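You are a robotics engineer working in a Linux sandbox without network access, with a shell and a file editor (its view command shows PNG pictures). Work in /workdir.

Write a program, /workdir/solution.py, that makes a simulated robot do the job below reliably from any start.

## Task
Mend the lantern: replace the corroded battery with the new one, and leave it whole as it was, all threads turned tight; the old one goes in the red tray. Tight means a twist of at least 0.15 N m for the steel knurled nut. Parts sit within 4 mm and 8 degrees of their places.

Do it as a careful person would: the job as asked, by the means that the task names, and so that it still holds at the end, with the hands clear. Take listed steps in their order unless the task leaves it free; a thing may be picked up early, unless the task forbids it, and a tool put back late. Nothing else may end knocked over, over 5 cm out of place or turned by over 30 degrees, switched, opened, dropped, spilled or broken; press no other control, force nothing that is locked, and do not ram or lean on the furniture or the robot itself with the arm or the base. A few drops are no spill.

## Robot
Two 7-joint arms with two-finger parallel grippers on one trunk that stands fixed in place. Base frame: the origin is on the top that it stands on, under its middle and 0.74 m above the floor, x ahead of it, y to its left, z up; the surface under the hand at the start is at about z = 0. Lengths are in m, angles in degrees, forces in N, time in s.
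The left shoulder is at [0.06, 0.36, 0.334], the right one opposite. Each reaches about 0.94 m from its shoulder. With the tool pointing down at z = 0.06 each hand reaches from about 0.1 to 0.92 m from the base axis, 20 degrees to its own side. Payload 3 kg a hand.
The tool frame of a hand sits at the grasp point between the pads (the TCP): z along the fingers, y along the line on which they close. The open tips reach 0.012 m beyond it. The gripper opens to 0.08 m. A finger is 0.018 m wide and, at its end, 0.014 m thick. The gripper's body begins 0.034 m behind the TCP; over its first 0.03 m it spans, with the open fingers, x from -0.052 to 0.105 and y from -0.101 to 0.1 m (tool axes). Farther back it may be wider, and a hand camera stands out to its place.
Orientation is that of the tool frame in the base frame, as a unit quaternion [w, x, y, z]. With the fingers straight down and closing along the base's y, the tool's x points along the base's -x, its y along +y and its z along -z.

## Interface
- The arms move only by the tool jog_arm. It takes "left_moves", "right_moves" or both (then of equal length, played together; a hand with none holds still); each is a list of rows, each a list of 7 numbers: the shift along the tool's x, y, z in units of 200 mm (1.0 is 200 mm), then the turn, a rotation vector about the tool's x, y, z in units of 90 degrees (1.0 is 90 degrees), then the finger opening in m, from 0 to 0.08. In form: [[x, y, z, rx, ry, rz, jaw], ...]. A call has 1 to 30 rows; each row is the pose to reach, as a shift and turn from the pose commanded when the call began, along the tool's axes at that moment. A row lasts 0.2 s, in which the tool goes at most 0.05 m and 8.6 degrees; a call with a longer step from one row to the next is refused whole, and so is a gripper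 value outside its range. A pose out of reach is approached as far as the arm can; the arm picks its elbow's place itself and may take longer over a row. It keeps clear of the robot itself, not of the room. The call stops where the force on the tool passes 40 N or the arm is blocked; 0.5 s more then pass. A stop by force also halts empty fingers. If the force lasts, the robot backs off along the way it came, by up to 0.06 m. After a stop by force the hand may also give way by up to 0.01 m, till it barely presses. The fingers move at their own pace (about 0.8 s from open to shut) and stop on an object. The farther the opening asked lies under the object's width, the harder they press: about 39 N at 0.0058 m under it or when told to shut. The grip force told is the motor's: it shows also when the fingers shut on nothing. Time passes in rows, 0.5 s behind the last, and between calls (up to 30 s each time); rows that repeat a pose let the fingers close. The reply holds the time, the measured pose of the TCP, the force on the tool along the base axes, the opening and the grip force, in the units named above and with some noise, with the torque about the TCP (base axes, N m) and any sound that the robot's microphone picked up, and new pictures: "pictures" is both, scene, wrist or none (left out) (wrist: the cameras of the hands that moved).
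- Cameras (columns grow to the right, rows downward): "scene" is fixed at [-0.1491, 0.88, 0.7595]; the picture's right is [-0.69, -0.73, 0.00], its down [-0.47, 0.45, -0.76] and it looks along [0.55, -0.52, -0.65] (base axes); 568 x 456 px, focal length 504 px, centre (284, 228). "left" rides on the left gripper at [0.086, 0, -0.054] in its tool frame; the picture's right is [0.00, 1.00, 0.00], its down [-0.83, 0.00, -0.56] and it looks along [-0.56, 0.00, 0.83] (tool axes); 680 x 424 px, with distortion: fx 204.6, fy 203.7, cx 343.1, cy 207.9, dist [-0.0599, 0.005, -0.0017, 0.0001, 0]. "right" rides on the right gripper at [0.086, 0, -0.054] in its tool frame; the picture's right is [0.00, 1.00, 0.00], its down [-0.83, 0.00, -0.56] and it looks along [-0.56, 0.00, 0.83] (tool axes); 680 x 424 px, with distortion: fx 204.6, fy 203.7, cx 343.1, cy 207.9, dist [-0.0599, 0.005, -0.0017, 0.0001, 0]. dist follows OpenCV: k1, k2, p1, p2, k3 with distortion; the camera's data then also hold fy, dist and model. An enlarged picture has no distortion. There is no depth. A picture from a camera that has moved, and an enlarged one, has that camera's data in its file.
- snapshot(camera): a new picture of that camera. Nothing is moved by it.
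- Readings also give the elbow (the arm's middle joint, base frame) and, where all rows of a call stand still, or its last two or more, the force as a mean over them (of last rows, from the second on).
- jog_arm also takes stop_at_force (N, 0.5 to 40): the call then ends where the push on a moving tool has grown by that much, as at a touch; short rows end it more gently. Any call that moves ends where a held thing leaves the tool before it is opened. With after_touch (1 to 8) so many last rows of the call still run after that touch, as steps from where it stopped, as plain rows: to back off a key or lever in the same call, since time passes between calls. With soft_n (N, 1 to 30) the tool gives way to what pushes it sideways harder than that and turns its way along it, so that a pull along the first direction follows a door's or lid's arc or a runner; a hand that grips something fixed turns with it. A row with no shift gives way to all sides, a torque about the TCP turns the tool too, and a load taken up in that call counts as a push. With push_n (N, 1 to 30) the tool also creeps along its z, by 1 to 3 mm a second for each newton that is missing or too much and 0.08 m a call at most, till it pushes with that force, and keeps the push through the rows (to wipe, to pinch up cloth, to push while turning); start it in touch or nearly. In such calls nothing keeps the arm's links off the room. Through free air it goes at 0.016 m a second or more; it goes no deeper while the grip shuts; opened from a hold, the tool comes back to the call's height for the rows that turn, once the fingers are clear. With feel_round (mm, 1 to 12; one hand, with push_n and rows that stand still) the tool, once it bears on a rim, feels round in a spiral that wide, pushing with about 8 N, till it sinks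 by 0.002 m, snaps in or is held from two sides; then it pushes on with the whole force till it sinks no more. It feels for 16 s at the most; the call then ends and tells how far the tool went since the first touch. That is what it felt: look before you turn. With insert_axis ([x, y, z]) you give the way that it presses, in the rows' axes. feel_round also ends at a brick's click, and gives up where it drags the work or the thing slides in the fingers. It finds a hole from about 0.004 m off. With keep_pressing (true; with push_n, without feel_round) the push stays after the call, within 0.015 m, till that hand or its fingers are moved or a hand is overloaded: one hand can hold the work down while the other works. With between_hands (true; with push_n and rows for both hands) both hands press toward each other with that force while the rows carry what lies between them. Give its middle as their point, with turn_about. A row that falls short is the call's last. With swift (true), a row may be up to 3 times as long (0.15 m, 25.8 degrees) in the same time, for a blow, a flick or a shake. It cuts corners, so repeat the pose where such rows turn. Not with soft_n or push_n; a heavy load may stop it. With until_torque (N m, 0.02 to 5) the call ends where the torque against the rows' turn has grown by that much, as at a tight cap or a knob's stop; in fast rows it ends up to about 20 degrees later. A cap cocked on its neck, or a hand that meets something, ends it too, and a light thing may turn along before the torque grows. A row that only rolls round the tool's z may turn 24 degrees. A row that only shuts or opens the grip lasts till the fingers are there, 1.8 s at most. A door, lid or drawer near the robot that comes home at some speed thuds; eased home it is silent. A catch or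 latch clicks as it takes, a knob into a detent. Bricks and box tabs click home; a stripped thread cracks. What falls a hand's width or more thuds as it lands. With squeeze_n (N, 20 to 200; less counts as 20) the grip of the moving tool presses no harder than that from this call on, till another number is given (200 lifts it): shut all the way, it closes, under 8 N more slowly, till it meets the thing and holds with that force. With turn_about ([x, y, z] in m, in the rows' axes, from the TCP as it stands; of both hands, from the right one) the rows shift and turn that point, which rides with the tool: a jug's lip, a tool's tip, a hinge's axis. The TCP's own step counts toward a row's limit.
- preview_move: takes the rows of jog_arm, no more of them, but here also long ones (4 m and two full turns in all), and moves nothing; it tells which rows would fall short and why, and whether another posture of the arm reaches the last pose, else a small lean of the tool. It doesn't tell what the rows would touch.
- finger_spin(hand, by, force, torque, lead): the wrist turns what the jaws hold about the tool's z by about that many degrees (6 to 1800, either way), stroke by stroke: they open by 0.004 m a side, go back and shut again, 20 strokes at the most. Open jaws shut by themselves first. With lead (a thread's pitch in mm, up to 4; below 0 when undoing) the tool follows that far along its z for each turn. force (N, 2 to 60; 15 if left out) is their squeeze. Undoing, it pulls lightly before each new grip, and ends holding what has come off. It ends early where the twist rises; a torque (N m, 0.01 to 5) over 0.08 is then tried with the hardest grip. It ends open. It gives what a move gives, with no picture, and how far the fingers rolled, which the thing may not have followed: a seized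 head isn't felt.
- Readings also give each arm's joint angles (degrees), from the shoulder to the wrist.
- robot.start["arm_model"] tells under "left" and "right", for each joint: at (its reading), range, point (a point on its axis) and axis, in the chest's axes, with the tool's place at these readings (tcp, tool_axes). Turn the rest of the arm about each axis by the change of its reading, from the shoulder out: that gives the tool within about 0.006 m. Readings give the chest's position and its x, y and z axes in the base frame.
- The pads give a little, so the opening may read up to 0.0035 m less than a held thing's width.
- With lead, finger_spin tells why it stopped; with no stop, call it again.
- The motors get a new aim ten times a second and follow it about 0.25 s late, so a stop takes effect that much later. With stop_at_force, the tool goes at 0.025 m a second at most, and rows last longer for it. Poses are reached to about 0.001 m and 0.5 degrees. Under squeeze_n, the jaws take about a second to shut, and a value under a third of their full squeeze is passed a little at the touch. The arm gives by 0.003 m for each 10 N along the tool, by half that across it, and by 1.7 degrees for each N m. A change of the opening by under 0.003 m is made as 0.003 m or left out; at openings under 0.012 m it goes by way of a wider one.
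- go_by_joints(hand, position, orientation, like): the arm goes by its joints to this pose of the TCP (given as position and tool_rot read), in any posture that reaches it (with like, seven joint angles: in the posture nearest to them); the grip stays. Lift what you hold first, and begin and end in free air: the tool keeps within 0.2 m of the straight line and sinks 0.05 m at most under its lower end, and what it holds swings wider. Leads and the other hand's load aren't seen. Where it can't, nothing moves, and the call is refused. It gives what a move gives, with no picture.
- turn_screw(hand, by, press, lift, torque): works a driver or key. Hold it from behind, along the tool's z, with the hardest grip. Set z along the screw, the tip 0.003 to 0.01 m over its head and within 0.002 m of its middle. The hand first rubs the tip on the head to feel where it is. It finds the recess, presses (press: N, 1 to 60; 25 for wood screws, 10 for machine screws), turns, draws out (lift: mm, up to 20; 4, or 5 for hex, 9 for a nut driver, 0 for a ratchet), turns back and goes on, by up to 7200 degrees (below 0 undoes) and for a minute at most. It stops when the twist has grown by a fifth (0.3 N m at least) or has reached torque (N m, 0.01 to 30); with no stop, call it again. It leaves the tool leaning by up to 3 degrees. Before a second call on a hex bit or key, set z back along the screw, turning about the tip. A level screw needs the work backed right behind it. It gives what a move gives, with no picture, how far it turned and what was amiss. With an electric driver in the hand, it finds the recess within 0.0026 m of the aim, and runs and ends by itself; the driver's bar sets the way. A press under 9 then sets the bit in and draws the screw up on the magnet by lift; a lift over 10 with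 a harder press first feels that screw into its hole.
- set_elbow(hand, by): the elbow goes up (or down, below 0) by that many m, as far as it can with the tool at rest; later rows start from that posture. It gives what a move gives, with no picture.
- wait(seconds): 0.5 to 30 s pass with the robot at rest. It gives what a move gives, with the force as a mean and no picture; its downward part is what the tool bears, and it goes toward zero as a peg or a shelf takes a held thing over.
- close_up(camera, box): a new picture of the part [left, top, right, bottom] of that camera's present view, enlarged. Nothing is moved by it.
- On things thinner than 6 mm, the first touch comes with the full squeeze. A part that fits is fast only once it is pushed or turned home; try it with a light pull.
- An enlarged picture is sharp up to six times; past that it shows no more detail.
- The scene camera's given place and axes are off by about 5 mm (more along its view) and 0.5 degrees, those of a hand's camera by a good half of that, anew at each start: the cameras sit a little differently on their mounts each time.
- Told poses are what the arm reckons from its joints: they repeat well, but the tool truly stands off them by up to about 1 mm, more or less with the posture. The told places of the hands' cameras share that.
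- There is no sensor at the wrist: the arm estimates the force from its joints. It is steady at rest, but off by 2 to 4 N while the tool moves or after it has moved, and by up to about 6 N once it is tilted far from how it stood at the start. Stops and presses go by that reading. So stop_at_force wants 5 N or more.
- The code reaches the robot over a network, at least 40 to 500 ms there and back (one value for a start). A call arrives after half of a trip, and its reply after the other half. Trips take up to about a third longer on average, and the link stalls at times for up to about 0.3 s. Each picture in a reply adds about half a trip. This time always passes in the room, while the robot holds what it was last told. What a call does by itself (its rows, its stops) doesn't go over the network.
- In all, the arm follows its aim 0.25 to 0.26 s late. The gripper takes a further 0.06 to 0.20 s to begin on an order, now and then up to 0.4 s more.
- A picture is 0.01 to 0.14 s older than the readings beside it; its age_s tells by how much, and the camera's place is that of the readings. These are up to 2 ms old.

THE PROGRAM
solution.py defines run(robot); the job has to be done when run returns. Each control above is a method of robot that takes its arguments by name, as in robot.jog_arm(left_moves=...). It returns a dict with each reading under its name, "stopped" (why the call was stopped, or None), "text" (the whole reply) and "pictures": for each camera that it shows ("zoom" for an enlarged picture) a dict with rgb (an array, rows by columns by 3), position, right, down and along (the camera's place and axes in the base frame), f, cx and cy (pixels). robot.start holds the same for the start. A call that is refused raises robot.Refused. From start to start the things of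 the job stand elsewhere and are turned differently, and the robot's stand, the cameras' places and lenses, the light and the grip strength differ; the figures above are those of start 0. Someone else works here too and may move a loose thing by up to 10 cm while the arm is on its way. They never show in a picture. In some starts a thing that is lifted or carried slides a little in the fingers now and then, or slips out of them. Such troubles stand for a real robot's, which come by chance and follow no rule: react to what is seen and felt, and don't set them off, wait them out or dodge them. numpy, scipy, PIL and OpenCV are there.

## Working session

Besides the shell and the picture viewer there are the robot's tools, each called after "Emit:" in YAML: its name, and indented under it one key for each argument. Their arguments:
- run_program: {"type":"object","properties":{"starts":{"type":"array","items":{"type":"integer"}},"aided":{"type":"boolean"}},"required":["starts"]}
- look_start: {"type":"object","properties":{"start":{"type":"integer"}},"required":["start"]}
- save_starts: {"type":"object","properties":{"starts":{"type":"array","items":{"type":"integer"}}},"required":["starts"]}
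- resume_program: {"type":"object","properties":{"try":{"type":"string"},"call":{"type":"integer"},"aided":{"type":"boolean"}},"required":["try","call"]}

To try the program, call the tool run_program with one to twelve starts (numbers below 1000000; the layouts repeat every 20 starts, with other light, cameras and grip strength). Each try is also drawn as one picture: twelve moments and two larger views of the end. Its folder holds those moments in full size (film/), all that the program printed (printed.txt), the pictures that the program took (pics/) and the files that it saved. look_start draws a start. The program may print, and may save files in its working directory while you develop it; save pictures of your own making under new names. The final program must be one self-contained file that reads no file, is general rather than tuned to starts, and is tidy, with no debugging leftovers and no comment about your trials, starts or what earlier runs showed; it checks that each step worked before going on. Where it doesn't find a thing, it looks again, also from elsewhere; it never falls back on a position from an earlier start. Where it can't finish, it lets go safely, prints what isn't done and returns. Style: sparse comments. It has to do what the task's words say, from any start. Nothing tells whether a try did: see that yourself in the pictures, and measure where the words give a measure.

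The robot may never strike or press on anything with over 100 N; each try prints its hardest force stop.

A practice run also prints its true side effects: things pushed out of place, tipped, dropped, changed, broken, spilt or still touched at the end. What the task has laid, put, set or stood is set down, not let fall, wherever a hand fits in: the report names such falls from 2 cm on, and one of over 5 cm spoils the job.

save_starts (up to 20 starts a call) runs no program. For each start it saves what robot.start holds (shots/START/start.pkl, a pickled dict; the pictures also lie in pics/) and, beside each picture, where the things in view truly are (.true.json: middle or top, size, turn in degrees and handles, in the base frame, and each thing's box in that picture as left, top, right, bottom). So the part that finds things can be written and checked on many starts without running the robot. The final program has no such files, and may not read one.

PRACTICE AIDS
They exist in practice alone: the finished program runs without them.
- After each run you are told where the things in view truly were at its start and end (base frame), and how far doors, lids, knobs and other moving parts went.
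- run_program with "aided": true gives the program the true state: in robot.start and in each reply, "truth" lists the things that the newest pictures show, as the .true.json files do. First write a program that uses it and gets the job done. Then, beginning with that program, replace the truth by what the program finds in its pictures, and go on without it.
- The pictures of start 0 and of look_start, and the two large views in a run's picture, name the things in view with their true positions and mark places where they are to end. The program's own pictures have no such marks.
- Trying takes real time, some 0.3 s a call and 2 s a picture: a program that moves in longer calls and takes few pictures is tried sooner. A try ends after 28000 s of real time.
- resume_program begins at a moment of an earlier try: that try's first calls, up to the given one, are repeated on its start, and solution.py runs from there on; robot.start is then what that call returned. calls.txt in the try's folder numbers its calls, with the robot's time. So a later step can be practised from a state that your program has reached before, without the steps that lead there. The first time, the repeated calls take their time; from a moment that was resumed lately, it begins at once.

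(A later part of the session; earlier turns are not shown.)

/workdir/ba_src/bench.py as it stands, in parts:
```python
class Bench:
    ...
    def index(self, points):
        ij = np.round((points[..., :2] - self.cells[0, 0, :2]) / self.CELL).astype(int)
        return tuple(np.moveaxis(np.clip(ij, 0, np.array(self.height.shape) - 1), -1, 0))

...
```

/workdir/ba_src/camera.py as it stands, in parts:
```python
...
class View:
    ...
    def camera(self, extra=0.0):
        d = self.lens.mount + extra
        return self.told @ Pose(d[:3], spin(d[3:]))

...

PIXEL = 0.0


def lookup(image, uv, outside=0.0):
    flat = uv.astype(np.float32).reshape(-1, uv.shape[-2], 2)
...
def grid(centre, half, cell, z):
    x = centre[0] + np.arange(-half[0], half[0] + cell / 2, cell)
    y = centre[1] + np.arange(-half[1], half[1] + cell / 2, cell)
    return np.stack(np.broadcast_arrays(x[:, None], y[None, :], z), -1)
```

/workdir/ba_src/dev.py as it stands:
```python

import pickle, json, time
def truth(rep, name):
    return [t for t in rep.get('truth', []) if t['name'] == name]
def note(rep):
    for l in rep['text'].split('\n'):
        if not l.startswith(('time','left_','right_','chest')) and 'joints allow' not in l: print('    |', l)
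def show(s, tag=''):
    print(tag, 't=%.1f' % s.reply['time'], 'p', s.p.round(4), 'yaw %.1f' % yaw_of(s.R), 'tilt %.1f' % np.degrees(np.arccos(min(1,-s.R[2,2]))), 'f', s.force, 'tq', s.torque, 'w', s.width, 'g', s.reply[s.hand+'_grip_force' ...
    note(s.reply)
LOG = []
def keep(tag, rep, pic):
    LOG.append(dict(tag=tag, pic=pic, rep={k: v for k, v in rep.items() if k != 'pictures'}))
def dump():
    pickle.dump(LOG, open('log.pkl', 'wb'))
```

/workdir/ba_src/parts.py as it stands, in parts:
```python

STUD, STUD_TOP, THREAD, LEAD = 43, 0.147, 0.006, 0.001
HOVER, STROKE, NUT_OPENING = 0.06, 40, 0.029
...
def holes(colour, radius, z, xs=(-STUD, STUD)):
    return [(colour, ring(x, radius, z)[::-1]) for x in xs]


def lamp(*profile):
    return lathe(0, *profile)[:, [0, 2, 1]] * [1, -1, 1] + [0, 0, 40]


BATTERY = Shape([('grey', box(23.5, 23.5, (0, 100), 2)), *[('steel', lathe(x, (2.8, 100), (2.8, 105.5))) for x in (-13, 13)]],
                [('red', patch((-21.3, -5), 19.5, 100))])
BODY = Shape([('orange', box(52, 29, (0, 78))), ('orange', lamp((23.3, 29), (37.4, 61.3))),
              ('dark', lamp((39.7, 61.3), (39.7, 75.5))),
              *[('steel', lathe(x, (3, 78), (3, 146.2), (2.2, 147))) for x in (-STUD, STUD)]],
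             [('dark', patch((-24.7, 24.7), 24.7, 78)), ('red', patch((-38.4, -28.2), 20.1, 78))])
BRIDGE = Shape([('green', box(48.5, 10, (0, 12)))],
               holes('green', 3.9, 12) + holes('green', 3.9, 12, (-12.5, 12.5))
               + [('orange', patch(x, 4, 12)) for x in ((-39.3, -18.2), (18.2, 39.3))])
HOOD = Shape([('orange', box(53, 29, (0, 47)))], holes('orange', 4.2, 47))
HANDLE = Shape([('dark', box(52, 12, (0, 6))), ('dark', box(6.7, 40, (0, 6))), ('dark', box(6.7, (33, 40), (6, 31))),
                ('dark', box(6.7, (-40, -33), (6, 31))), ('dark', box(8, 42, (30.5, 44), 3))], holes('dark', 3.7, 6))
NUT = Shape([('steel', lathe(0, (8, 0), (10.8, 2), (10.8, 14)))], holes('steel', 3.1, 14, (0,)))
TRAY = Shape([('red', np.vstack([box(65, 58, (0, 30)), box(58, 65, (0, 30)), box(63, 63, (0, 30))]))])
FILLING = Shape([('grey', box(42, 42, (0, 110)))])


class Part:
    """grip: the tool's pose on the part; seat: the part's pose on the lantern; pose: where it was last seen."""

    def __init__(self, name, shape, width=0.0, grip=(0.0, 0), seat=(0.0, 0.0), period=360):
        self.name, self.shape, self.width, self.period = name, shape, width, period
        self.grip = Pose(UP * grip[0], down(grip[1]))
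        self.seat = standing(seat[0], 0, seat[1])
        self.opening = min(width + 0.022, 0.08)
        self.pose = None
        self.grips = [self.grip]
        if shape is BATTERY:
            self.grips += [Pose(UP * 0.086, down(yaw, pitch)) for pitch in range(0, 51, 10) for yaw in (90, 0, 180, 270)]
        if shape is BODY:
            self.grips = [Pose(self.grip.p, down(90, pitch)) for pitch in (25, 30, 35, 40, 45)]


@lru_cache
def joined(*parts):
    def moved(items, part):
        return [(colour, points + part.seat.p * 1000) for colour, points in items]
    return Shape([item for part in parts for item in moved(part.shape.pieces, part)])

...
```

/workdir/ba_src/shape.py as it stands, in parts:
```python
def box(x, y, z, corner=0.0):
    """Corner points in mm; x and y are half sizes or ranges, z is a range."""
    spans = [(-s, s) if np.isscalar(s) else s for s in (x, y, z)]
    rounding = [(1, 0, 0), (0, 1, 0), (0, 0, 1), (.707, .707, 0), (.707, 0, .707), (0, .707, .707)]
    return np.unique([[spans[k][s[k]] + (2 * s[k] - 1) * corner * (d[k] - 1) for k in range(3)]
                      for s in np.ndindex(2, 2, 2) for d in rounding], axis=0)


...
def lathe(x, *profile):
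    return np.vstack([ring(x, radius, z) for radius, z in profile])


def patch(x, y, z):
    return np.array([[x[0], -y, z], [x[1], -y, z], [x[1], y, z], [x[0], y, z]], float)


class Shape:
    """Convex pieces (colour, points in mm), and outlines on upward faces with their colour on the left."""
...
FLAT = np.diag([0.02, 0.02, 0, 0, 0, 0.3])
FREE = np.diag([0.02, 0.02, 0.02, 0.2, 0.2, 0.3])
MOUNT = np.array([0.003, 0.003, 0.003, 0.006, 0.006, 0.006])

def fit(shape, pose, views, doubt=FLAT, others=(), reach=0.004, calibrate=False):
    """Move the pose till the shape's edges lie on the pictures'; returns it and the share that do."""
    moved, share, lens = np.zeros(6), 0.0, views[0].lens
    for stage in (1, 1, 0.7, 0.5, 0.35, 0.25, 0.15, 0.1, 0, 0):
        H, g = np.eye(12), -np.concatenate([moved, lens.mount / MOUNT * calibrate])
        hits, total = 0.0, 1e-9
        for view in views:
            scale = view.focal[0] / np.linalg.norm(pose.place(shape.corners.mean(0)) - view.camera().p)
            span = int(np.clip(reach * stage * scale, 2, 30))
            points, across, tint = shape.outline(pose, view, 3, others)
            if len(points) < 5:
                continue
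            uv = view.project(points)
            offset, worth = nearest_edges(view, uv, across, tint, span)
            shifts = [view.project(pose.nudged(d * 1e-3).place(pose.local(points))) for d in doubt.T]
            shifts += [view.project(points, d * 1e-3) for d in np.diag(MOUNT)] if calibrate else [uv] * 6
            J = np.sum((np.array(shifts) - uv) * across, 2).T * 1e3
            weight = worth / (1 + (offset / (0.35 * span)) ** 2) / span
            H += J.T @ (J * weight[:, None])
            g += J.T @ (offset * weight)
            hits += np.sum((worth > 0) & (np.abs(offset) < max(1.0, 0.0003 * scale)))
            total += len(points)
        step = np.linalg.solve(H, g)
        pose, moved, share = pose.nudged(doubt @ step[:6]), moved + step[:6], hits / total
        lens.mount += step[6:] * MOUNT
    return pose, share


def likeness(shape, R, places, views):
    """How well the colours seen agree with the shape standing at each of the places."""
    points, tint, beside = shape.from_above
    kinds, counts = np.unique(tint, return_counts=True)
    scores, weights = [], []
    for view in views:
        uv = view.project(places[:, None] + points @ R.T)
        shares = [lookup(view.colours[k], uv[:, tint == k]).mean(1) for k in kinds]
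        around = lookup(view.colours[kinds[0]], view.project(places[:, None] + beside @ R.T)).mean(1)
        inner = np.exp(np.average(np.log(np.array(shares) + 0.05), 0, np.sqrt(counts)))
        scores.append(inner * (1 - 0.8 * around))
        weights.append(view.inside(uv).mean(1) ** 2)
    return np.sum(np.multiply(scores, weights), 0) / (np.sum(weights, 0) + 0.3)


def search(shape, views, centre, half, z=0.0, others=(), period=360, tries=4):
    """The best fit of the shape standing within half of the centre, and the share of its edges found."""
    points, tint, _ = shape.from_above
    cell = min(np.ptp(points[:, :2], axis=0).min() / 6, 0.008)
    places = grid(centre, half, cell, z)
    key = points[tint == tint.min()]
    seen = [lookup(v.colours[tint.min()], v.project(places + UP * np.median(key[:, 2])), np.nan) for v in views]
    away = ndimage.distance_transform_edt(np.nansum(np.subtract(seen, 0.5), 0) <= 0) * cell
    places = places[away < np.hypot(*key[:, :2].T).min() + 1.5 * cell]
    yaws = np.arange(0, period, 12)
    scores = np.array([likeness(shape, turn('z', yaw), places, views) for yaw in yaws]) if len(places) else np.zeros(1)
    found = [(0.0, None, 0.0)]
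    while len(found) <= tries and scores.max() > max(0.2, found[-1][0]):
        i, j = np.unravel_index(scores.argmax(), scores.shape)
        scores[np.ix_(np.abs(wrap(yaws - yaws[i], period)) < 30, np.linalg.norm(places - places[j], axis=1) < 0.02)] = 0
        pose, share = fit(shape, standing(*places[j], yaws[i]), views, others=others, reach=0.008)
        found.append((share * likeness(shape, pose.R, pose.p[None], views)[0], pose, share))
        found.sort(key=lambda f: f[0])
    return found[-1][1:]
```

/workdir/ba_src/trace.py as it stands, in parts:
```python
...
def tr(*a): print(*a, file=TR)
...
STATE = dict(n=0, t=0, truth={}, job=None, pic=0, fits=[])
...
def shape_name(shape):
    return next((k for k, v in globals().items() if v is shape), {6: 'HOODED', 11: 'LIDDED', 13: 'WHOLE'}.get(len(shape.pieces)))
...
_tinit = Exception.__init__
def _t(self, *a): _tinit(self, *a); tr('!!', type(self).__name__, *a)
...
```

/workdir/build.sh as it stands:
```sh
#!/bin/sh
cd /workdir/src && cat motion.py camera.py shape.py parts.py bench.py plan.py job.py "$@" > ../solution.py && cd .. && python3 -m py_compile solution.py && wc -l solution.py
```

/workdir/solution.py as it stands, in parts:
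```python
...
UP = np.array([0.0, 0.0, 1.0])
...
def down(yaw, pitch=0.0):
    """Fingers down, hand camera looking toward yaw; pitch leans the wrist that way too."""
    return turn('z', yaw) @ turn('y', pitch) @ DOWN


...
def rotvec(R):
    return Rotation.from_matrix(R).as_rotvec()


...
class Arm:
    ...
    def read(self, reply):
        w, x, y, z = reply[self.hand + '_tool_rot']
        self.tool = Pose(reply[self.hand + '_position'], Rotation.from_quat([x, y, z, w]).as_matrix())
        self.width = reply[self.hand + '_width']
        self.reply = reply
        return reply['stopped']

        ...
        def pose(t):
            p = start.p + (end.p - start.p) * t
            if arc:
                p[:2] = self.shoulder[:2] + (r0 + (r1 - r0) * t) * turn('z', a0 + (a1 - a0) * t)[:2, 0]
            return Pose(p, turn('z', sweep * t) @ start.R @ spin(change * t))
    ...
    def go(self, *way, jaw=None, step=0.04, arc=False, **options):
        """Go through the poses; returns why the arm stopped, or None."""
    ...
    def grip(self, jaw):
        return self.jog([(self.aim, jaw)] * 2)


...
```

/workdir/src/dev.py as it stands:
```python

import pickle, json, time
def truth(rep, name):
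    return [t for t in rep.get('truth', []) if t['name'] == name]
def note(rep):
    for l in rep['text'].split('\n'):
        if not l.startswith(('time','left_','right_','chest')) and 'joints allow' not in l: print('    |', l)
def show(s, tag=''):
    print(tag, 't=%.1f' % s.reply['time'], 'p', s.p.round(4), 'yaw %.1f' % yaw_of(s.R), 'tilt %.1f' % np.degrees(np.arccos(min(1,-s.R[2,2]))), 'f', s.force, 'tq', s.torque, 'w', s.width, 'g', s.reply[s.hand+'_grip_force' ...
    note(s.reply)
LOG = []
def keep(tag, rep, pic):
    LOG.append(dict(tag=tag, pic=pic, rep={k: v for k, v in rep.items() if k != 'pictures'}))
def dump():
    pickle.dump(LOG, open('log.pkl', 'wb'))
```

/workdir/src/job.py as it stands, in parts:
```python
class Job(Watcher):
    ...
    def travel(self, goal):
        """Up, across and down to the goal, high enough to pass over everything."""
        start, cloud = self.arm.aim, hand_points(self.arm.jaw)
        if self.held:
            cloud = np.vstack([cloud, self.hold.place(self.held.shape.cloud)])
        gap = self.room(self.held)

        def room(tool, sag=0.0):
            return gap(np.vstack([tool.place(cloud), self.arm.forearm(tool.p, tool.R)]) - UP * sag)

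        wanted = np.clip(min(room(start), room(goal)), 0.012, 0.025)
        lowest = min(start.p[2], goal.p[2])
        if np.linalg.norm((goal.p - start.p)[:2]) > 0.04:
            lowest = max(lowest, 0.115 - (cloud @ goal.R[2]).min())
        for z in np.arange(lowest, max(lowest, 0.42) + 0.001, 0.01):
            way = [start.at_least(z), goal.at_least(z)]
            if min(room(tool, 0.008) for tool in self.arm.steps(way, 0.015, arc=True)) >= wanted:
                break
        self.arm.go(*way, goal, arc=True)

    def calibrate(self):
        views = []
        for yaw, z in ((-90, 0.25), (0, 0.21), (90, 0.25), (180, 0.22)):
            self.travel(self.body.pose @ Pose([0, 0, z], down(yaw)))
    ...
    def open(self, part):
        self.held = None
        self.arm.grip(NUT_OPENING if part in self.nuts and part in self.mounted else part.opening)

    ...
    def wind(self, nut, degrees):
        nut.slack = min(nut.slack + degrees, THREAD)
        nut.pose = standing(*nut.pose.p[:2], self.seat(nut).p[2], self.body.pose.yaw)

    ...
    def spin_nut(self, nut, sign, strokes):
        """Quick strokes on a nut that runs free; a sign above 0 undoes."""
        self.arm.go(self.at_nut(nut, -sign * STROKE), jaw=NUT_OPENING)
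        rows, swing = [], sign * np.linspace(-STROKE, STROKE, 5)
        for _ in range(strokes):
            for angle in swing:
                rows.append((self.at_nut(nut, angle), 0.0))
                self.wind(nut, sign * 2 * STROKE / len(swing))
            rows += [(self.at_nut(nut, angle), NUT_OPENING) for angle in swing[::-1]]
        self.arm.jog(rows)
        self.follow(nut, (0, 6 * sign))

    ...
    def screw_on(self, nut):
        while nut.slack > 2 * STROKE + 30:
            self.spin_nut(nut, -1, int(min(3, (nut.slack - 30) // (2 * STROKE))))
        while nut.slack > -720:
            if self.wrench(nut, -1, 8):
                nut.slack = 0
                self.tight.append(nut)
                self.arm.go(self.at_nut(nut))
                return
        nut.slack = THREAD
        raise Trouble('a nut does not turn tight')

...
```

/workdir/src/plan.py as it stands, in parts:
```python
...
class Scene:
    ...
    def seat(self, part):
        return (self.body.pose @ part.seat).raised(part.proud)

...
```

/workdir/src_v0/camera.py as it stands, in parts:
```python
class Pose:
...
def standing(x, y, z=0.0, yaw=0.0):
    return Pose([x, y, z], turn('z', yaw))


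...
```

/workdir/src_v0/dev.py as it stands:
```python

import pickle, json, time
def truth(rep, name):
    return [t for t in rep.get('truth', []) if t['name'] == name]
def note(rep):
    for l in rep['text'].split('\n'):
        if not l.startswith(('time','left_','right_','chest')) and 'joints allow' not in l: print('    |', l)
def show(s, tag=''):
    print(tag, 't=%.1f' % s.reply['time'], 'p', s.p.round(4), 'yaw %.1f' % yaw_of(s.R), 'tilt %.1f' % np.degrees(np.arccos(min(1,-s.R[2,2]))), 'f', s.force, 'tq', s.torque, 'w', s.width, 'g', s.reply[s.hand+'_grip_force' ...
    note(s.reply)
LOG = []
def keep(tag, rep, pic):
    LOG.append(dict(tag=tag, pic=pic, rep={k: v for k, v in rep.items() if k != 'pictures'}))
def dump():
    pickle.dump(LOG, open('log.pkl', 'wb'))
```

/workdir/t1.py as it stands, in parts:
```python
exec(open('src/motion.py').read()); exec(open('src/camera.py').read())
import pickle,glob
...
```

```bash
cd /workdir && cat src/trace.py dev.py tv.sh; ps aux | grep ba.py | head -3; cat shots/0/pics/*scene.true.json | head -c 3000; ls shots/0 shots/0/pics
```

```text
import pickle, json, time, traceback, sys
TR = open('trace.txt', 'w', buffering=1)
def tr(*a): print(*a, file=TR)
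np.set_printoptions(precision=4, suppress=True, linewidth=200)
STATE = dict(n=0, t=0, truth={}, job=None, pic=0, fits=[])
WATCH = ('orange lantern', 'new battery', 'lantern hood', 'lantern handle', 'steel knurled nut', 'red tray', 'corroded', 'contact', 'leaflet', 'red bolt', 'long valve', 'blue gauge')
class Proxy:
    def __init__(s, robot): s._r = robot; s.start = robot.start; s.Refused = robot.Refused
    def __getattr__(s, name):
        f = getattr(s._r, name)
        def call(**kw):
            rep = f(**kw); STATE['n'] += 1; STATE['t'] = rep.get('time', STATE['t'])
            extra = [l for l in rep['text'].split('\n') if not l.startswith(('time', 'left_', 'right_', 'chest')) and 'joints allow' not in l and l.strip()]
            opts = {k: v for k, v in kw.items() if not k.endswith('moves')}
            if name in ('snapshot', 'close_up'):
                STATE['pic'] = STATE['n']; STATE['last'] = list(rep['pictures'].values())[0]
                tr('  #%d %s' % (STATE['n'], name), opts.get('box', ''))
            elif 'left_position' in rep:
                w, x, y, z = rep['left_tool_rot']; R = Rotation.from_quat([x, y, z, w]).as_matrix()
                tr('  #%d t%.0f %s%d' % (STATE['n'], STATE['t'], name[:3], len(kw.get('left_moves', []))), opts or '', rep['left_position'], 'yaw %.1f tilt %.1f' % (wrap(yaw_of(R)), 180 - Pose([0, 0, 0], R).tilt), 'f', rep['left_ft_force'], 'tz', rep['left_ft_torque'][2], 'w', rep['left_width'], ('STOP ' + str(rep['stopped'])[:60]) if rep['stopped'] else '', ' | '.join(l for l in extra if not l.startswith('stopped')))
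            else: tr('  #%d %s' % (STATE['n'], name), ' | '.join(extra))
            if name in ('snapshot', 'close_up'):
                now = {}
                for t in rep.get('truth', []):
                    if any(k in t['name'] for k in WATCH) and 'centre' in t: now.setdefault(t['name'], []).append((*t['centre'], t['yaw'], t['tilt']))
                    new = [e for e in v if e not in STATE['truth'].get(k, [])[-3:]]
                    if new: tr('      T', k, *new); STATE['truth'][k] = STATE['truth'].get(k, [])[-2:] + new if k in ('leaflet', 'steel knurled nut') else new
            return rep
        return call
def shape_name(shape):
    return next((k for k, v in globals().items() if v is shape), {6: 'HOODED', 11: 'LIDDED', 13: 'WHOLE'}.get(len(shape.pieces)))
_fit = fit
def fit(shape, pose, views, *a, **kw):
    out, share = _fit(shape, pose, views, *a, **kw)
    if sys._getframe(1).f_code.co_name != 'search':
        tr('    fit', shape_name(shape), out.p, 'yaw %.1f tilt %.1f' % (out.yaw, out.tilt), 'moved', (1000 * (out.p - pose.p)).round(1), '%.1f' % wrap(out.yaw - pose.yaw), 'share %.2f' % share, ('mount %s' % (views[0].lens.mount * 1000).round(1)) if kw.get('calibrate') else '')
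        others = kw.get('others', a[1] if len(a) > 1 else ())
        STATE['fits'].append(dict(call=STATE['n'], by=sys._getframe(1).f_code.co_name, shape=shape_name(shape), start=(pose.p, pose.R), out=(out.p, out.R), share=share, mount=views[0].lens.mount.copy(), cast=views[0].lens.cast.copy(),
                                  others=[(shape_name(s), p.p, p.R) for s, p in others], views=[getattr(v, 'call', None) for v in views], hands=[getattr(v, 'hand', None) for v in views]))
    return out, share
_search = search
def search(shape, *a, **kw):
    out, share = _search(shape, *a, **kw)
    tr('    search', shape_name(shape), out and (out.p, round(out.yaw, 1)), 'share %.2f' % share)
    return out, share
def traced(name):
    f = getattr(Job, name)
    def g(self, *a, **kw):
        if name != 'picture': tr(name.upper(), *[x.name for x in a if isinstance(x, Part)], 't%.0f' % STATE['t'])
        out = f(self, *a, **kw)
        if name == 'picture': out.call = STATE['n']; out.hand = (self.arm.width, self.arm.tool.p, self.arm.tool.R)
        return out
    setattr(Job, name, g)
for _n in 'wrench picture survey calibrate carry_lantern take_off park pick_up put_on screw_on set_down find recover tighten'.split():
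    if hasattr(Job, _n): traced(_n)
Job.note_slide = lambda self, s: tr('    slide', (s.p * 1000).round(1), np.degrees(rotvec(s.R)).round(1))
_init = Job.__init__
def _i(self, robot): _init(self, robot); STATE['job'] = self
Job.__init__ = _i
_tinit = Exception.__init__
def _t(self, *a): _tinit(self, *a); tr('!!', type(self).__name__, *a)
Trouble.__init__ = _t
_run = run
def run(robot):
    try: _run(Proxy(robot))
    except Exception: tr(traceback.format_exc()); print(traceback.format_exc()[-600:])
    finally:
        pickle.dump(STATE['fits'], open('fits.pkl', 'wb')); print('t=%.0f calls=%d' % (STATE['t'], STATE['n']))
import json, pickle, glob, sys, time
for f in ('motion','camera','shape','parts','bench','plan'): exec(open(f'/workdir/src/{f}.py').read())
from PIL import Image
np.set_printoptions(precision=4,suppress=True,linewidth=200)
def loadpic(path):
    d=json.load(open(path.replace('.png','.json'))); d['rgb']=np.array(Image.open(path).convert('RGB')); return d
def draw(view, items, others=(), scale=1, crop=None, spacing=3):
    im=cv2.resize(view.rgb.astype(np.uint8),None,fx=scale,fy=scale,interpolation=cv2.INTER_CUBIC)
    allp=[]
    for shape,pose in items:
        P,_,_=shape.outline(pose,view,spacing,[*others,*[i for i in items if i[0] is not shape or i[1] is not pose]])
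        uv=(view.project(P)+0.5)*scale-0.5; allp.append(uv)
        for u,v in uv: cv2.circle(im,(int(round(u*8)),int(round(v*8))),4,(0,255,255),-1,cv2.LINE_AA,3)
    if crop:
        a=np.vstack(allp)
        if len(a):
            lo=np.maximum(a.min(0)-crop,0).astype(int); hi=(a.max(0)+crop).astype(int); im=im[lo[1]:hi[1],lo[0]:hi[0]]
    return im
def sheet(ims,out,cols=3,w=600,h=420,labels=None):
    M=np.zeros((h*((len(ims)+cols-1)//cols),w*cols,3),np.uint8)
    for k,im in enumerate(ims):
        s=min(w/im.shape[1],h/im.shape[0]); im=cv2.resize(im,(int(im.shape[1]*s),int(im.shape[0]*s)),interpolation=cv2.INTER_AREA if s<1 else cv2.INTER_CUBIC).copy()
        if labels: cv2.putText(im,str(labels[k]),(3,14),0,0.45,(255,255,0),1,cv2.LINE_AA)
        M[k//cols*h:k//cols*h+im.shape[0],k%cols*w:k%cols*w+im.shape[1]]=im
    Image.fromarray(M).save(out)
def onto(shape,P):
    d=shape.b-shape.a; t=np.clip(np.einsum('pek,ek->pe',P[:,None]-shape.a,d)/np.sum(d*d,1),0,1)
    Q=shape.a+t[...,None]*d; k=np.argmin(np.sum((Q-P[:,None])**2,2),1); return Q[np.arange(len(P)),k]
def dimfit(make,dims,free,groups,calibrate=True,stages=(0.002,0.002,0.001,0.001,0.0005,0.0005,0,0),sig=3.0):
    """groups: [pose,views,doubt,others]"""
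    dims=dict(dims); nd=len(free); mounts=[]
    for g in groups:
        if not any(g[1][0].lens.mount is m for m in mounts): mounts.append(g[1][0].lens.mount)
    for reach in stages:
        S=make(**dims); Sd=[make(**{**dims,k:dims[k]+0.05}) for k in free]
        prior=np.concatenate([np.full(nd,sig)]+[MOUNT if calibrate else np.full(6,1e-9)]*len(mounts)+[g[2] for g in groups]); n=len(prior)
        H=np.eye(n); gr=np.zeros(n); st=[]
        for gi,(pose,views,doubt,others) in enumerate(groups):
            mi=[i for i,m in enumerate(mounts) if m is views[0].lens.mount][0]
            for v in views:
                scale=v.focal[0]/np.linalg.norm(pose.place(S.corners.mean(0))-v.camera().p); span=int(np.clip(reach*scale,2,30))
                P,ac,ti=S.outline(pose,v,3,others(pose) if callable(others) else others)
                if len(P)<5: continue
                uv=v.project(P); off,w=nearest_edges(v,uv,ac,ti,span); Pl=pose.local(P)
                J=np.zeros((len(P),n))
                for k in range(nd): J[:,k]=np.sum((v.project(pose.place(onto(Sd[k],Pl)))-uv)*ac,1)/0.05
                for k,d in enumerate(np.eye(6)*1e-5):
                    J[:,nd+6*mi+k]=np.sum((v.project(P,d)-uv)*ac,1)*1e5
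                    J[:,nd+6*len(mounts)+6*gi+k]=np.sum((v.project(pose.nudged(d).place(Pl))-uv)*ac,1)*1e5
                J*=prior; W=w/(1+(off/(0.35*span))**2)/span
                H+=J.T@(J*W[:,None]); gr+=J.T@(off*W); st.append((round(float(np.mean((w>0)&(abs(off)<1))),2),round(float(np.median(abs(off[w>0]))),2)))
        step=np.linalg.solve(H,gr)*prior
        for k,name in enumerate(free): dims[name]+=step[k]
        for mi,m in enumerate(mounts): m+=step[nd+6*mi:nd+6*mi+6]
        for gi,g in enumerate(groups): o=nd+6*len(mounts)+6*gi; g[0]=g[0].nudged(step[o:o+6])
    sd=np.sqrt(np.diag(np.linalg.inv(H)))*prior
    print({k:(round(float(dims[k]),2),round(float(sd[i]),2)) for i,k in enumerate(free)}); print(st)
    for m in mounts: print('mount',m)
    for g in groups: print('  pose',g[0].p,round(g[0].yaw,2),round(g[0].tilt,2))
    return dims
def shape_by(name):
    sc=Scene(None)
    if name in ('WHOLE','LIDDED','HOODED'): return joined(*[sc.body,sc.hood,sc.handle,*sc.nuts][:{'WHOLE':5,'LIDDED':3,'HOODED':2}[name]])
    return globals()[name]
def load_fit(run,f):
    lens=Lens(); lens.mount=f['mount'].copy(); lens.cast=f['cast']
    V=[]
    for c,h in zip(f['views'],f['hands']):
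        path=pic_path(run,c)
        V.append(View(loadpic(path),lens,[(hand_shape(h[0]),Pose(h[1],h[2]))]))
    return shape_by(f['shape']),Pose(*f['out']),V,[(shape_by(n),Pose(p,R)) for n,p,R in f['others']]
def show_fits(items,cols=3,hand=False,w=680,h=424):
    ims=[];labels=[]
    for run,call,*k in items:
        run='runs/'+run; F=[f for f in pickle.load(open(run+'/fits.pkl','rb')) if f['call']==call]
        f=F[k[0] if k else -1]; S,P,V,O=load_fit(run,f); v=V[-1]
        im=draw(v,[(S,P)],O,spacing=7)
        if hand:
            hs,hp=v.hidden_by[0]; v.hidden_by=[]
            for u,w_ in v.project(hs.outline(hp,v,7)[0]): cv2.circle(im,(int(u),int(w_)),1,(255,255,0),-1)
        ims.append(im); labels.append(f"{run[5:]} {call} {f['shape']} {f['share']:.2f}")
    sheet(ims,'v/m.png',cols,w,h,labels)
def pic_path(run,c):
    calls=[int(l.split()[0]) for l in open(run+'/calls.txt') if l.split()[-1] in ('snapshot','close_up')]
    files=sorted((p for p in glob.glob(run+'/pics/*.png') if '/000_' not in p),key=lambda p:int(p.split('/')[-1].split('_')[0]))
    return files[calls.index(c)]
#!/bin/sh
# tv.sh run_start from-pattern nlines
grep -v "T \(leaflet\|red bolt\|long\|blue\)" /workdir/runs/$1/trace.txt | awk -v p="$2" '$0 ~ p {f=1} f' | head -${3:-60} | cut -c1-${4:-190}
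agent     5328  0.0  0.0   4320  2660 ?        S    07:54   0:00 grep ba.py
{"time_s": 0.0, "things": [{"name": "orange lantern", "centre": [0.285, 0.407, 0.074], "size": [0.104, 0.104, 0.147], "yaw": -96.0, "tilt": 0, "foot_top_z": [0.0, 0.147], "box": [268, 231, 341, 324]}, {"name": "new battery", "centre": [0.262, 0.219, 0.053], "size": [0.047, 0.047, 0.106], "yaw": -92.0, "tilt": 0, "foot_top_z": [0.0, 0.106], "box": [362, 217, 399, 273]}, {"name": "lantern hood", "centre": [0.308, 0.405, 0.101], "size": [0.106, 0.058, 0.047], "yaw": -96.0, "tilt": 0, "foot_top_z": [0.078, 0.125], "box": [267, 230, 333, 291]}, {"name": "lantern handle", "centre": [0.308, 0.405, 0.147], "size": [0.104, 0.084, 0.044], "yaw": -96.0, "tilt": 0, "foot_top_z": [0.125, 0.169], "box": [273, 220, 326, 267]}, {"name": "steel knurled nut", "centre": [0.313, 0.447, 0.138], "size": [0.022, 0.022, 0.014], "yaw": -96.0, "tilt": 0, "foot_top_z": [0.131, 0.145], "box": [275, 249, 288, 262]}, {"name": "steel knurled nut", "centre": [0.304, 0.362, 0.138], "size": [0.022, 0.022, 0.014], "yaw": -96.0, "tilt": 0, "foot_top_z": [0.131, 0.145], "box": [312, 229, 325, 241]}, {"name": "scrap tray", "top": [0.312, 0.608, 0.004], "size": [0.124, 0.124], "yaw": -81.0}, {"name": "leaflet", "centre": [0.582, -0.12, 0.133], "size": [0.42, 0.193, 0.265], "yaw": -90.0, "tilt": 0, "foot_top_z": [0.0, 0.265], "box": [294, 25, 435, 190]}, {"name": "long valve cover", "centre": [0.398, 0.03, 0.007], "size": [0.147, 0.044, 0.015], "yaw": -90.0, "tilt": 0, "foot_top_z": [0.0, 0.015], "box": [355, 176, 407, 213]}, {"name": "leaflet", "centre": [0.546, 0.417, 0.133], "size": [0.42, 0.193, 0.265], "yaw": -90.0, "tilt": 0, "foot_top_z": [0.0, 0.265], "box": [88, 90, 316, 316]}, {"name": "red tray", "centre": [0.312, 0.608, 0.015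], "size": [0.13, 0.13, 0.03], "yaw": -81.0, "tilt": 0, "foot_top_z": [0.0, 0.03], "box": [162, 307, 265, 400]}, {"name": "refilled battery", "centre": [0.298, -0.12, 0.058], "size": [0.15, 0.087, 0.115], "yaw": -90.0, "tilt": 0, "foot_top_z": [0.0, 0.115], "box": [420, 134, 465, 194]}, {"name": "rubber valve cap", "centre": [0.283, 0.002, 0.006], "size": [0.014, 0.014, 0.011], "yaw": -90.0, "tilt": 0, "foot_top_z": [0.0, 0.011]}, {"name": "rubber valve cap", "centre": [0.283, 0.048, 0.006], "size": [0.014, 0.014, 0.011], "yaw": -90.0, "tilt": 0, "foot_top_z": [0.0, 0.011]}, {"name": "rubber valve cap", "centre": [0.283, 0.094, 0.006], "size": [0.014, 0.014, 0.011], "yaw": -90.0, "tilt": 0, "foot_top_z": [0.0, 0.011], "box": [401, 225, 408, 233]}]}shots/0:
pics
start.pkl

shots/0/pics:
000_left.json
000_left.png
000_left.true.json
000_right.json
000_right.png
000_right.true.json
000_scene.json
000_scene.png
000_scene.true.json
```

View /workdir/start0/pics/000_scene.png

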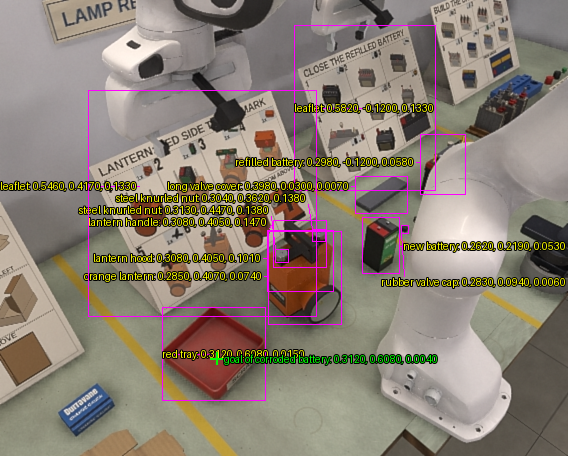

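```bash
cd /workdir && cat ba.py | head -120; tail -12 ba.out | cut -c1-300
```

```text
exec(open('dev.py').read())
D0=dict(bw=23.5,bh=100,bc=2,tr=2.8,tx=13,tt=105.5,r0=-21.3,r1=-5,ry=19.5,
 lx=52,ly=29,lz=78,m0=23.3,m1=37.4,my1=61.3,m2=39.7,my2=75.5,mz=40,sr=3,sx=43,st=147,sc=2.2,well=24.7,k0=-38.4,k1=-28.2,ky=20.1,
 gx=48.5,gy=10,gz=12,gh=3.9,gt=12.5,gth=3.9,g0=18.2,g1=39.3,gw=4,
 hx=53,hy=29,hz=47,hh=4.2,
 ax=52,ay=12,az=6,aw=6.7,a0=33,a1=40,bx=8,by=42,b0=30.5,b1=44,bcn=3,ah=3.7,
 n0=8,n1=10.8,nc=2,nz=14,nh=3.1)
def make(name,d):
    globals().update({'_'+k:v for k,v in d.items()})
    xs=(-_sx,_sx)
    lampf=lambda *p: lathe(0,*p)[:,[0,2,1]]*[1,-1,1]+[0,0,_mz]
    up=lambda items,z,x=0:[(c,p+[x,0,z]) for c,p in items]
    body=[('orange',box(_lx,_ly,(0,_lz))),('orange',lampf((_m0,_ly),(_m1,_my1))),('dark',lampf((_m2,_my1),(_m2,_my2))),*[('steel',lathe(x,(_sr,_lz),(_sr,_st-0.8),(_sc,_st))) for x in xs]]
    hood=[('orange',box(_hx,_hy,(0,_hz)))]
    handle=[('dark',box(_ax,_ay,(0,_az))),('dark',box(_aw,_a1,(0,_az))),('dark',box(_aw,(_a0,_a1),(_az,_b0+.5))),('dark',box(_aw,(-_a1,-_a0),(_az,_b0+.5))),('dark',box(_bx,_by,(_b0,_b1),_bcn))]
    nut=[('steel',lathe(0,(_n0,0),(_n1,_nc),(_n1,_nz)))]
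    if name=='BATTERY': return Shape([('grey',box(_bw,_bw,(0,_bh),_bc)),*[('steel',lathe(x,(_tr,_bh),(_tr,_tt))) for x in (-_tx,_tx)]],[('red',patch((_r0,_r1),_ry,_bh))])
    if name=='BODY': return Shape(body,[('dark',patch((-_well,_well),_well,_lz)),('red',patch((_k0,_k1),_ky,_lz))])
    if name=='BRIDGE': return Shape([('green',box(_gx,_gy,(0,_gz)))],holes('green',_gh,_gz,xs)+holes('green',_gth,_gz,(-_gt,_gt))+[('orange',patch(x,_gw,_gz)) for x in ((-_g1,-_g0),(_g0,_g1))])
    if name=='HOOD': return Shape(hood,holes('orange',_hh,_hz,xs))
    if name=='HANDLE': return Shape(handle,holes('dark',_ah,_az,xs))
    if name=='NUT': return Shape(nut,holes('steel',_nh,_nz,(0,)))
    P=body+up(hood,_lz)
    if name!='HOODED': P+=up(handle,_lz+_hz)
    if name=='WHOLE': P+=up(nut,_lz+_hz+_az,-_sx)+up(nut,_lz+_hz+_az,_sx)
    return Shape(P)
def groups_of(run):
    F=pickle.load(open(run+'/fits.pkl','rb')); G=[]; lens=Lens(); lens.mount=F[-1]['mount'].copy(); lens.cast=F[-1]['cast']; lens.extra=np.zeros(3)
    best={}
    for f in F:
        key=(f['call'],f['shape'],f['by'])
        if key not in best or f['share']>best[key]['share']: best[key]=f
    nw=0; last=None
    for f in best.values():
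        if f['share']<0.4 or f['by']=='survey': continue
        if f['by']=='fit_lantern' and f['hands'][0][0]<0.023 and f['hands'][0][1][2]<0.16 and f['shape']=='LIDDED':
            nw+=1
            if nw%4: continue
        S,P,V,O=load_fit(run,f)
        for v in V: v.lens=lens; v.f0=v.focal.copy(); v.u8=v.rgb.astype(np.uint8); del v.rgb, v.smooth
        if f['by']=='sight':
            if last and last[0]==f['shape'] and f['shape']!='NUT' or last and last[0]==f['shape']=='NUT' and last[1].p[2]<0.01:
                if f['call']-last[4]<=4 and np.linalg.norm(P.p-last[1].p)<0.006: last[2].extend(V)
            continue
        G.append([f['shape'],P,V,O,f['call']]); last=G[-1]
    return lens,G
def near_edges(shape,ch,P):
    if getattr(near_edges,'P',None) is not P:
        d=shape.b-shape.a; t=np.clip((P@d.T-np.sum(shape.a*d,1))/np.sum(d*d,1),0,1)
        near_edges.k=np.argmin(np.sum((shape.a+t[...,None]*d-P[:,None])**2,2),1); near_edges.P=P
    return ch[near_edges.k]
if __name__=='__main__':
    runs=sys.argv[1:]; data=[groups_of('runs/'+r) for r in runs]; print([len(g) for _,g in data],flush=True)
    d=dict(D0); fixed=('sx','lz','hz','az','bh','gz','nz'); free=[k for k in d if k not in fixed]; nd=len(free)
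    for reach in (0.0015,0.0015,0.001,0.001,0.0006,0.0006,0.0004):
        names={g[0] for _,G in data for g in G}; S={n:make(n,d) for n in names}; Sd={}
        for n in names:
            for i,k in enumerate(free):
                s=make(n,{**d,k:d[k]+0.05})
                key=lambda q:[tuple(r) for r in np.round((q.a+q.b)*1e7).astype(int)]
                new=set(key(s)); ch=np.array([e not in new for e in key(S[n])]); old=set(key(S[n])); keep=np.array([e not in old for e in key(s)])
                if ch.any(): s.a,s.b=s.a[keep],s.b[keep]; Sd.setdefault(n,[]).append((i,s,ch))
        N=nd+7*len(data); H=np.eye(N); gr=np.zeros(N); back=[]; st={}
        for ri,(lens,G) in enumerate(data):
            o=nd+7*ri; gr[o:o+6]-=lens.mount/MOUNT
            for g in G:
                name,pose,V,O,_=g; Hg=np.zeros((N+3,N+3)); Hg[N:,N:]=np.eye(3); gg=np.zeros(N+3)
                for v in V:
                    v.focal=v.f0*(1+lens.extra[0]); v.smooth=cv2.GaussianBlur(v.u8.astype(np.float32),(0,0),0.8)
                    scale=v.focal[0]/np.linalg.norm(pose.place(S[name].corners.mean(0))-v.camera().p); span=int(np.clip(reach*scale,2,30))
                    P,ac,ti=S[name].outline(pose,v,5,O)
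                    if len(P)<5: del v.smooth; continue
                    uv=v.project(P); off,w=nearest_edges(v,uv,ac,ti,span); Pl=pose.local(P); J=np.zeros((len(P),N+3)); del v.smooth; v.__dict__.pop('colours',0)
                    for i,s,ch in Sd[name]:
                        m=near_edges(S[name],ch,Pl)
                        if m.any(): J[m,i]=np.sum((v.project(pose.place(onto(s,Pl[m])))-uv[m])*ac[m],1)/0.05
                    for k,e in enumerate(np.diag(MOUNT)): J[:,o+k]=np.sum((v.project(P,e*1e-3)-uv)*ac,1)*1e3
                    J[:,o+6]=np.sum((uv-v.centre)*ac,1)*0.005
                    for k,e in enumerate(FLAT.T[[0,1,5]]): J[:,N+k]=np.sum((v.project(pose.nudged(e*1e-3).place(Pl))-uv)*ac,1)*1e3
                    W=w/(1+(off/(0.35*span))**2)/span
                    Hg+=J.T@(J*W[:,None]); gg+=J.T@(off*W); st.setdefault(name,[]).append(np.mean((w>0)&(abs(off)<1)))
                K=np.linalg.inv(Hg[N:,N:]); H+=Hg[:N,:N]-Hg[:N,N:]@K@Hg[N:,:N]; gr+=gg[:N]-Hg[:N,N:]@K@gg[N:]; back.append((g,K,Hg[N:,:N],gg[N:]))
        step=np.linalg.solve(H,gr)
        for i,k in enumerate(free): d[k]+=step[i]
        for ri,(lens,G) in enumerate(data): o=nd+7*ri; lens.mount+=step[o:o+6]*MOUNT; lens.extra[0]+=step[o+6]*0.005
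        for g,K,B,gg in back: g[1]=g[1].nudged(FLAT[:,[0,1,5]]@(K@(gg-B@step)))
        print({n:round(float(np.mean(s)),2) for n,s in st.items()},flush=True)
        print({k:(round(float(d[k]),2)) for k in free},flush=True)
    for (lens,_),r in zip(data,runs): print(r,(lens.mount*1000).round(1),'f %.4f'%lens.extra[0],'was',(pickle.load(open('runs/'+r+'/fits.pkl','rb'))[-1]['mount']*1000).round(1))
{'LIDDED': 0.74, 'WHOLE': 0.8, 'NUT': 0.66, 'HANDLE': 0.82, 'HOODED': 0.8, 'HOOD': 0.77, 'BODY': 0.89, 'BRIDGE': 0.88, 'BATTERY': 0.81}
{'bw': 23.41, 'bc': 1.89, 'tr': 2.97, 'tx': 13.08, 'tt': 104.79, 'r0': -21.08, 'r1': -4.94, 'ry': 19.08, 'lx': 51.26, 'ly': 28.7, 'm0': 22.93, 'm1': 36.95, 'my1': 60.76, 'm2': 39.21, 'my2': 74.78, 'mz': 40.43, 'sr': 2.95, 'st': 146.61, 'sc': 2.44, 'well': 24.37, 'k0': -37.77, 'k1': -27.7, 'ky': 20.0
{'LIDDED': 0.74, 'WHOLE': 0.8, 'NUT': 0.67, 'HANDLE': 0.82, 'HOODED': 0.8, 'HOOD': 0.77, 'BODY': 0.89, 'BRIDGE': 0.88, 'BATTERY': 0.81}
{'bw': 23.41, 'bc': 1.88, 'tr': 2.99, 'tx': 13.07, 'tt': 104.78, 'r0': -21.08, 'r1': -4.95, 'ry': 19.08, 'lx': 51.28, 'ly': 28.71, 'm0': 22.92, 'm1': 36.96, 'my1': 60.77, 'm2': 39.22, 'my2': 74.79, 'mz': 40.43, 'sr': 2.94, 'st': 146.61, 'sc': 2.46, 'well': 24.37, 'k0': -37.78, 'k1': -27.71, 'ky': 20
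016_start0 [ 0.7 -3.2 -2.5  3.   4.3 -1.1] f 0.0011 was [ 1.1 -2.8 -3.8  4.1  1.9  1.4]
016_start2 [-2.  -0.1  1.3 -2.6  0.4 -4.1] f 0.0020 was [-1.6  0.1  0.2 -2.9 -1.9 -0.1]
016_start3 [-0.1  1.1  0.2 -3.6  0.2  1.3] f 0.0025 was [ 0.3  1.6 -0.7 -1.5 -1.5 -0.7]
016_start4 [-3.6 -1.6  0.  -5.5 -0.7 -2.1] f 0.0020 was [-3.6 -1.6 -1.3 -6.5 -1.3  2. ]
016_start5 [-3.   3.5 -2.5 -4.6  7.7 -1.2] f 0.0014 was [-2.4  3.6 -3.8 -5.2  3.9  3.3]
016_start7 [-1.3 -1.2  5.6 -4.1 -3.3 -2.8] f 0.0021 was [-1.5 -1.1  4.5 -4.5 -2.3 -0.7]
015_start8 [-2.6  3.1  2.1 -2.9 -1.3  9.8] f 0.0006 was [-2.8  3.9  0.7  0.7  1.   2. ]
015_start1 [ 0.1 -2.7 -4.5 -3.6  2.1 -0.5] f 0.0029 was [ 0.2 -2.  -5.4 -0.8  1.5  1. ]
```

```bash
cd /workdir && python3 - <<'E'
import re
s=open('src/shape.py').read()
s=s.replace("""FREE = np.diag([0.02, 0.02, 0.02, 0.2, 0.2, 0.3])
""","""SLID = np.diag([0, 0, 0.005, 0, 0, 0])
STUCK = np.diag([0.001, 0.001, 0.02, 0.05, 0.05, 0.02])
""")
s=s.replace("max(1.0, 0.0003 * scale)","max(1.0, 0.0005 * scale)")
s=s.replace("""def likeness(""","""def best_fit(shape, guesses, view, doubt=FLAT, others=(), reach=0.004):
    return max((fit(shape, guess, [view], doubt, others, reach) for guess in guesses), key=lambda found: found[1])


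def likeness(""")
s=s.replace("def search(shape, views, centre, half, z=0.0, others=(), period=360, tries=4):","def search(shape, views, centre, half, others=(), period=360, tries=4):")
s=s.replace("places = grid(centre, half, cell, z)\n    key","places = grid(centre, half, cell, 0.0)\n    key")
s=s.replace("""    yaws = np.arange(0, period, 12)
""","""    for twin in (pose.p for other, pose in others if other is shape):
        places = places[np.linalg.norm(places - twin, axis=1) > 5 * cell]
    yaws = np.arange(0, period, 12)
""")
open('src/shape.py','w').write(s)

s=open('src/camera.py').read()
s=s.replace(" - PIXEL","").replace("PIXEL = 0.0\n\n\n","")
open('src/camera.py','w').write(s)

s=open('src/parts.py').read()
a=s.index("STUD, STUD_TOP"); b=s.index("PROBES")
s=s[:a]+"""STUD, STUD_TOP, CLEAR = 43, 0.147, 0.162
THREAD, LEAD = 2160, 0.001
HOVER, STROKE, NUT_OPENING, PUSH = 0.06, 40, 0.029, 0.0105
"""+s[b:]
a=s.index("def lamp"); b=s.index("TRAY =")
s=s[:a]+"""def lamp(*profile):
    return lathe(0, *profile)[:, [0, 2, 1]] * [1, -1, 1] + [0, 0, 40.4]


BATTERY = Shape([('grey', box(23.45, 23.45, (0, 100), 1.9)), *[('steel', lathe(x, (3, 100), (3, 104.9))) for x in (-13, 13)]],
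                [('red', patch((-21.1, -5), 19.1, 100))])
BODY = Shape([('orange', box(51.35, 28.75, (0, 78))), ('orange', lamp((23, 28.75), (37, 60.9))),
              ('dark', lamp((39.3, 60.9), (39.3, 74.9))),
              *[('steel', lathe(x, (2.95, 78), (2.95, 145.9), (2.45, 146.7))) for x in (-STUD, STUD)]],
             [('dark', patch((-24.4, 24.4), 24.4, 78)), ('red', patch((-37.8, -27.8), 20, 78))])
BRIDGE = Shape([('green', box(48.6, 10.05, (0, 12)))],
               holes('green', 3.6, 12) + holes('green', 4.6, 12, (-13, 13))
               + [('orange', patch(x, 4.1, 12)) for x in ((-39.1, -17.9), (17.9, 39.1))])
HOOD = Shape([('orange', box(52.75, 28.85, (0, 47)))], holes('orange', 4.25, 47))
HANDLE = Shape([('dark', box(51.8, 11.85, (0, 6))), ('dark', box(6.5, 39.5, (0, 6))),
                *[('dark', box(6.5, y, (6, 31))) for y in ((32.7, 39.5), (-39.5, -32.7))],
                ('dark', box(7.75, 41.8, (30.3, 43.9), 3.2))], holes('dark', 3.5, 6))
NUT = Shape([('steel', lathe(0, (7.4, 0), (10.55, 2.65), (10.55, 14)))], holes('steel', 3.05, 14, (0,)))
"""+s[b:]
a=s.index("class Part:"); b=s.index("@lru_cache\ndef joined")
s=s[:a]+'''class Part:
    """grip: the tool's pose on the part; seat: the part's pose on the lantern; pose: where it was last seen."""

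    def __init__(self, name, shape, width=0.0, grip=(0.0, 0), seat=(0.0, 0.0), period=360):
        self.name, self.shape, self.width, self.period = name, shape, width, period
        self.grip = Pose(UP * grip[0], down(grip[1]))
        self.seat = standing(seat[0], 0, seat[1])
        self.opening = min(width + 0.022, 0.08)
        self.pose, self.slack = None, 0.0
        depth, sides = (0.086, (90, 0, 180, 270)) if shape is BATTERY else (grip[0], (grip[1], grip[1] + 180))
        self.grips = [self.grip] + [Pose(UP * depth, down(yaw, pitch)) for pitch in range(0, 51, 10) for yaw in sides]
        if shape is BODY:
            self.grips = [Pose(self.grip.p, down(90, pitch)) for pitch in range(25, 46, 5)]

    @property
    def proud(self):
        """How far above its seat a nut stands, slack degrees from tight."""
        return np.clip(self.slack, 0, THREAD) / 360 * LEAD


'''+s[b:]
open('src/parts.py','w').write(s)
E
sed -i 's/plan.py job.py/plan.py look.py job.py/' build.sh
sed -i "s/'bench','plan')/'bench','plan','look','job')/; s/pose.tilt/tilt(pose)/g; s/g\[0\].tilt/tilt(g[0])/" dev.py
cat >> dev.py <<'E'
def tilt(p): return np.degrees(np.arccos(np.clip(p.R[2,2],-1,1)))
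E
python3 - <<'E'
s=open('/workdir/src/trace.py').read()
s=s.replace("180 - Pose([0, 0, 0], R).tilt","180 - tilt_of(R)").replace("out.tilt","tilt_of(out.R)")
s=s.replace("class Proxy:","def tilt_of(R): return np.degrees(np.arccos(np.clip(R[2, 2], -1, 1)))\nclass Proxy:")
s=s.replace("""    if sys._getframe(1).f_code.co_name != 'search':
""","""    by = sys._getframe(1).f_code.co_name
    if by == '<genexpr>': by = sys._getframe(3).f_code.co_name
    if by != 'search':
""").replace("by=sys._getframe(1).f_code.co_name, shape","by=by, shape")
s=s.replace("tr('    fit', shape_name(shape),","tr('    fit', shape_name(shape), by,")
s=s.replace("'wrench picture survey calibrate carry_lantern take_off park pick_up put_on screw_on set_down find recover tighten'","'wrench picture survey calibrate carry_lantern take_off park pick_up put_on screw_on set_down find recover free_hand see_on_studs remove refit'")
s=s.replace("Job.note_slide = lambda self, s: tr('    slide', (s.p * 1000).round(1), np.degrees(rotvec(s.R)).round(1))\n","""_see_hold = Job.see_hold
def _sh(self):
    before = self.hold
    _see_hold(self)
    tr('    slide', ((self.hold.p - before.p) * 1000).round(1))
Job.see_hold = _sh
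""")
s=s.replace("def _t(self, *a): _tinit(self, *a); tr('!!', type(self).__name__, *a)","def _t(self, *a): _tinit(self, *a); tr('!!', type(self).__name__, *a); print('!! #%d' % STATE['n'], str(a[0])[:60])")
s=s.replace("{6: 'HOODED', 11: 'LIDDED', 13: 'WHOLE'}.get(len(shape.pieces))","{6: 'HOODED', 11: 'LIDDED', 13: 'WHOLE'}.get(len(shape.pieces), 'OTHER')")
open('/workdir/src/trace.py','w').write(s)
E
./build.sh trace.py; python3 -m pyflakes solution.py 2>&1 | head
```

```text
1258 solution.py
python3.13: No module named pyflakes
```

```bash
cd /workdir && python3 - <<'E'
s=open('src/job.py').read()
s=s.replace("""        self.arm.go(*way, goal, arc=True)

""","""        self.arm.go(*way, goal, arc=True)
        if self.held:
            self.held.pose = self.arm.tool @ self.hold

""")
s=s.replace("self.wind(nut, sign * 2 * STROKE / len(swing))","self.wind(nut, sign * GAIN / len(swing))")
s=s.replace("""        while nut.slack > 2 * STROKE + 30:
            self.spin_nut(nut, -1, int(min(3, (nut.slack - 30) // (2 * STROKE))))""","""        while nut.slack > GAIN:
            self.spin_nut(nut, -1, int(min(3, nut.slack // GAIN)))""")
open('src/job.py','w').write(s)
s=open('src/parts.py').read()
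s=s.replace("HOVER, STROKE, NUT_OPENING, PUSH = 0.06, 40, 0.029, 0.0105","STROKE, GAIN = 40, 77.5\nHOVER, NUT_OPENING, PUSH = 0.06, 0.029, 0.0105")
open('src/parts.py','w').write(s)
E
./build.sh trace.py; python3 - <<'E'
import ast,builtins
src=open('/workdir/solution.py').read(); t=ast.parse(src)
defined=set(dir(builtins))
for n in ast.walk(t):
    if isinstance(n,(ast.FunctionDef,ast.ClassDef)): defined.add(n.name)
    if isinstance(n,ast.Name) and isinstance(n.ctx,ast.Store): defined.add(n.id)
    if isinstance(n,ast.arg): defined.add(n.arg)
    if isinstance(n,ast.alias): defined.add((n.asname or n.name).split('.')[0])
    if isinstance(n,ast.ExceptHandler) and n.name: defined.add(n.name)
print({n.id for n in ast.walk(t) if isinstance(n,ast.Name) and n.id not in defined})
attrs={n.attr for n in ast.walk(t) if isinstance(n,ast.Attribute) and isinstance(n.ctx,ast.Store)}|defined
print({n.attr for n in ast.walk(t) if isinstance(n,ast.Attribute) and isinstance(n.value,ast.Name) and n.value.id in('self','part','nut') and n.attr not in attrs})
E
```

```text
1261 solution.py
set()
set()
```

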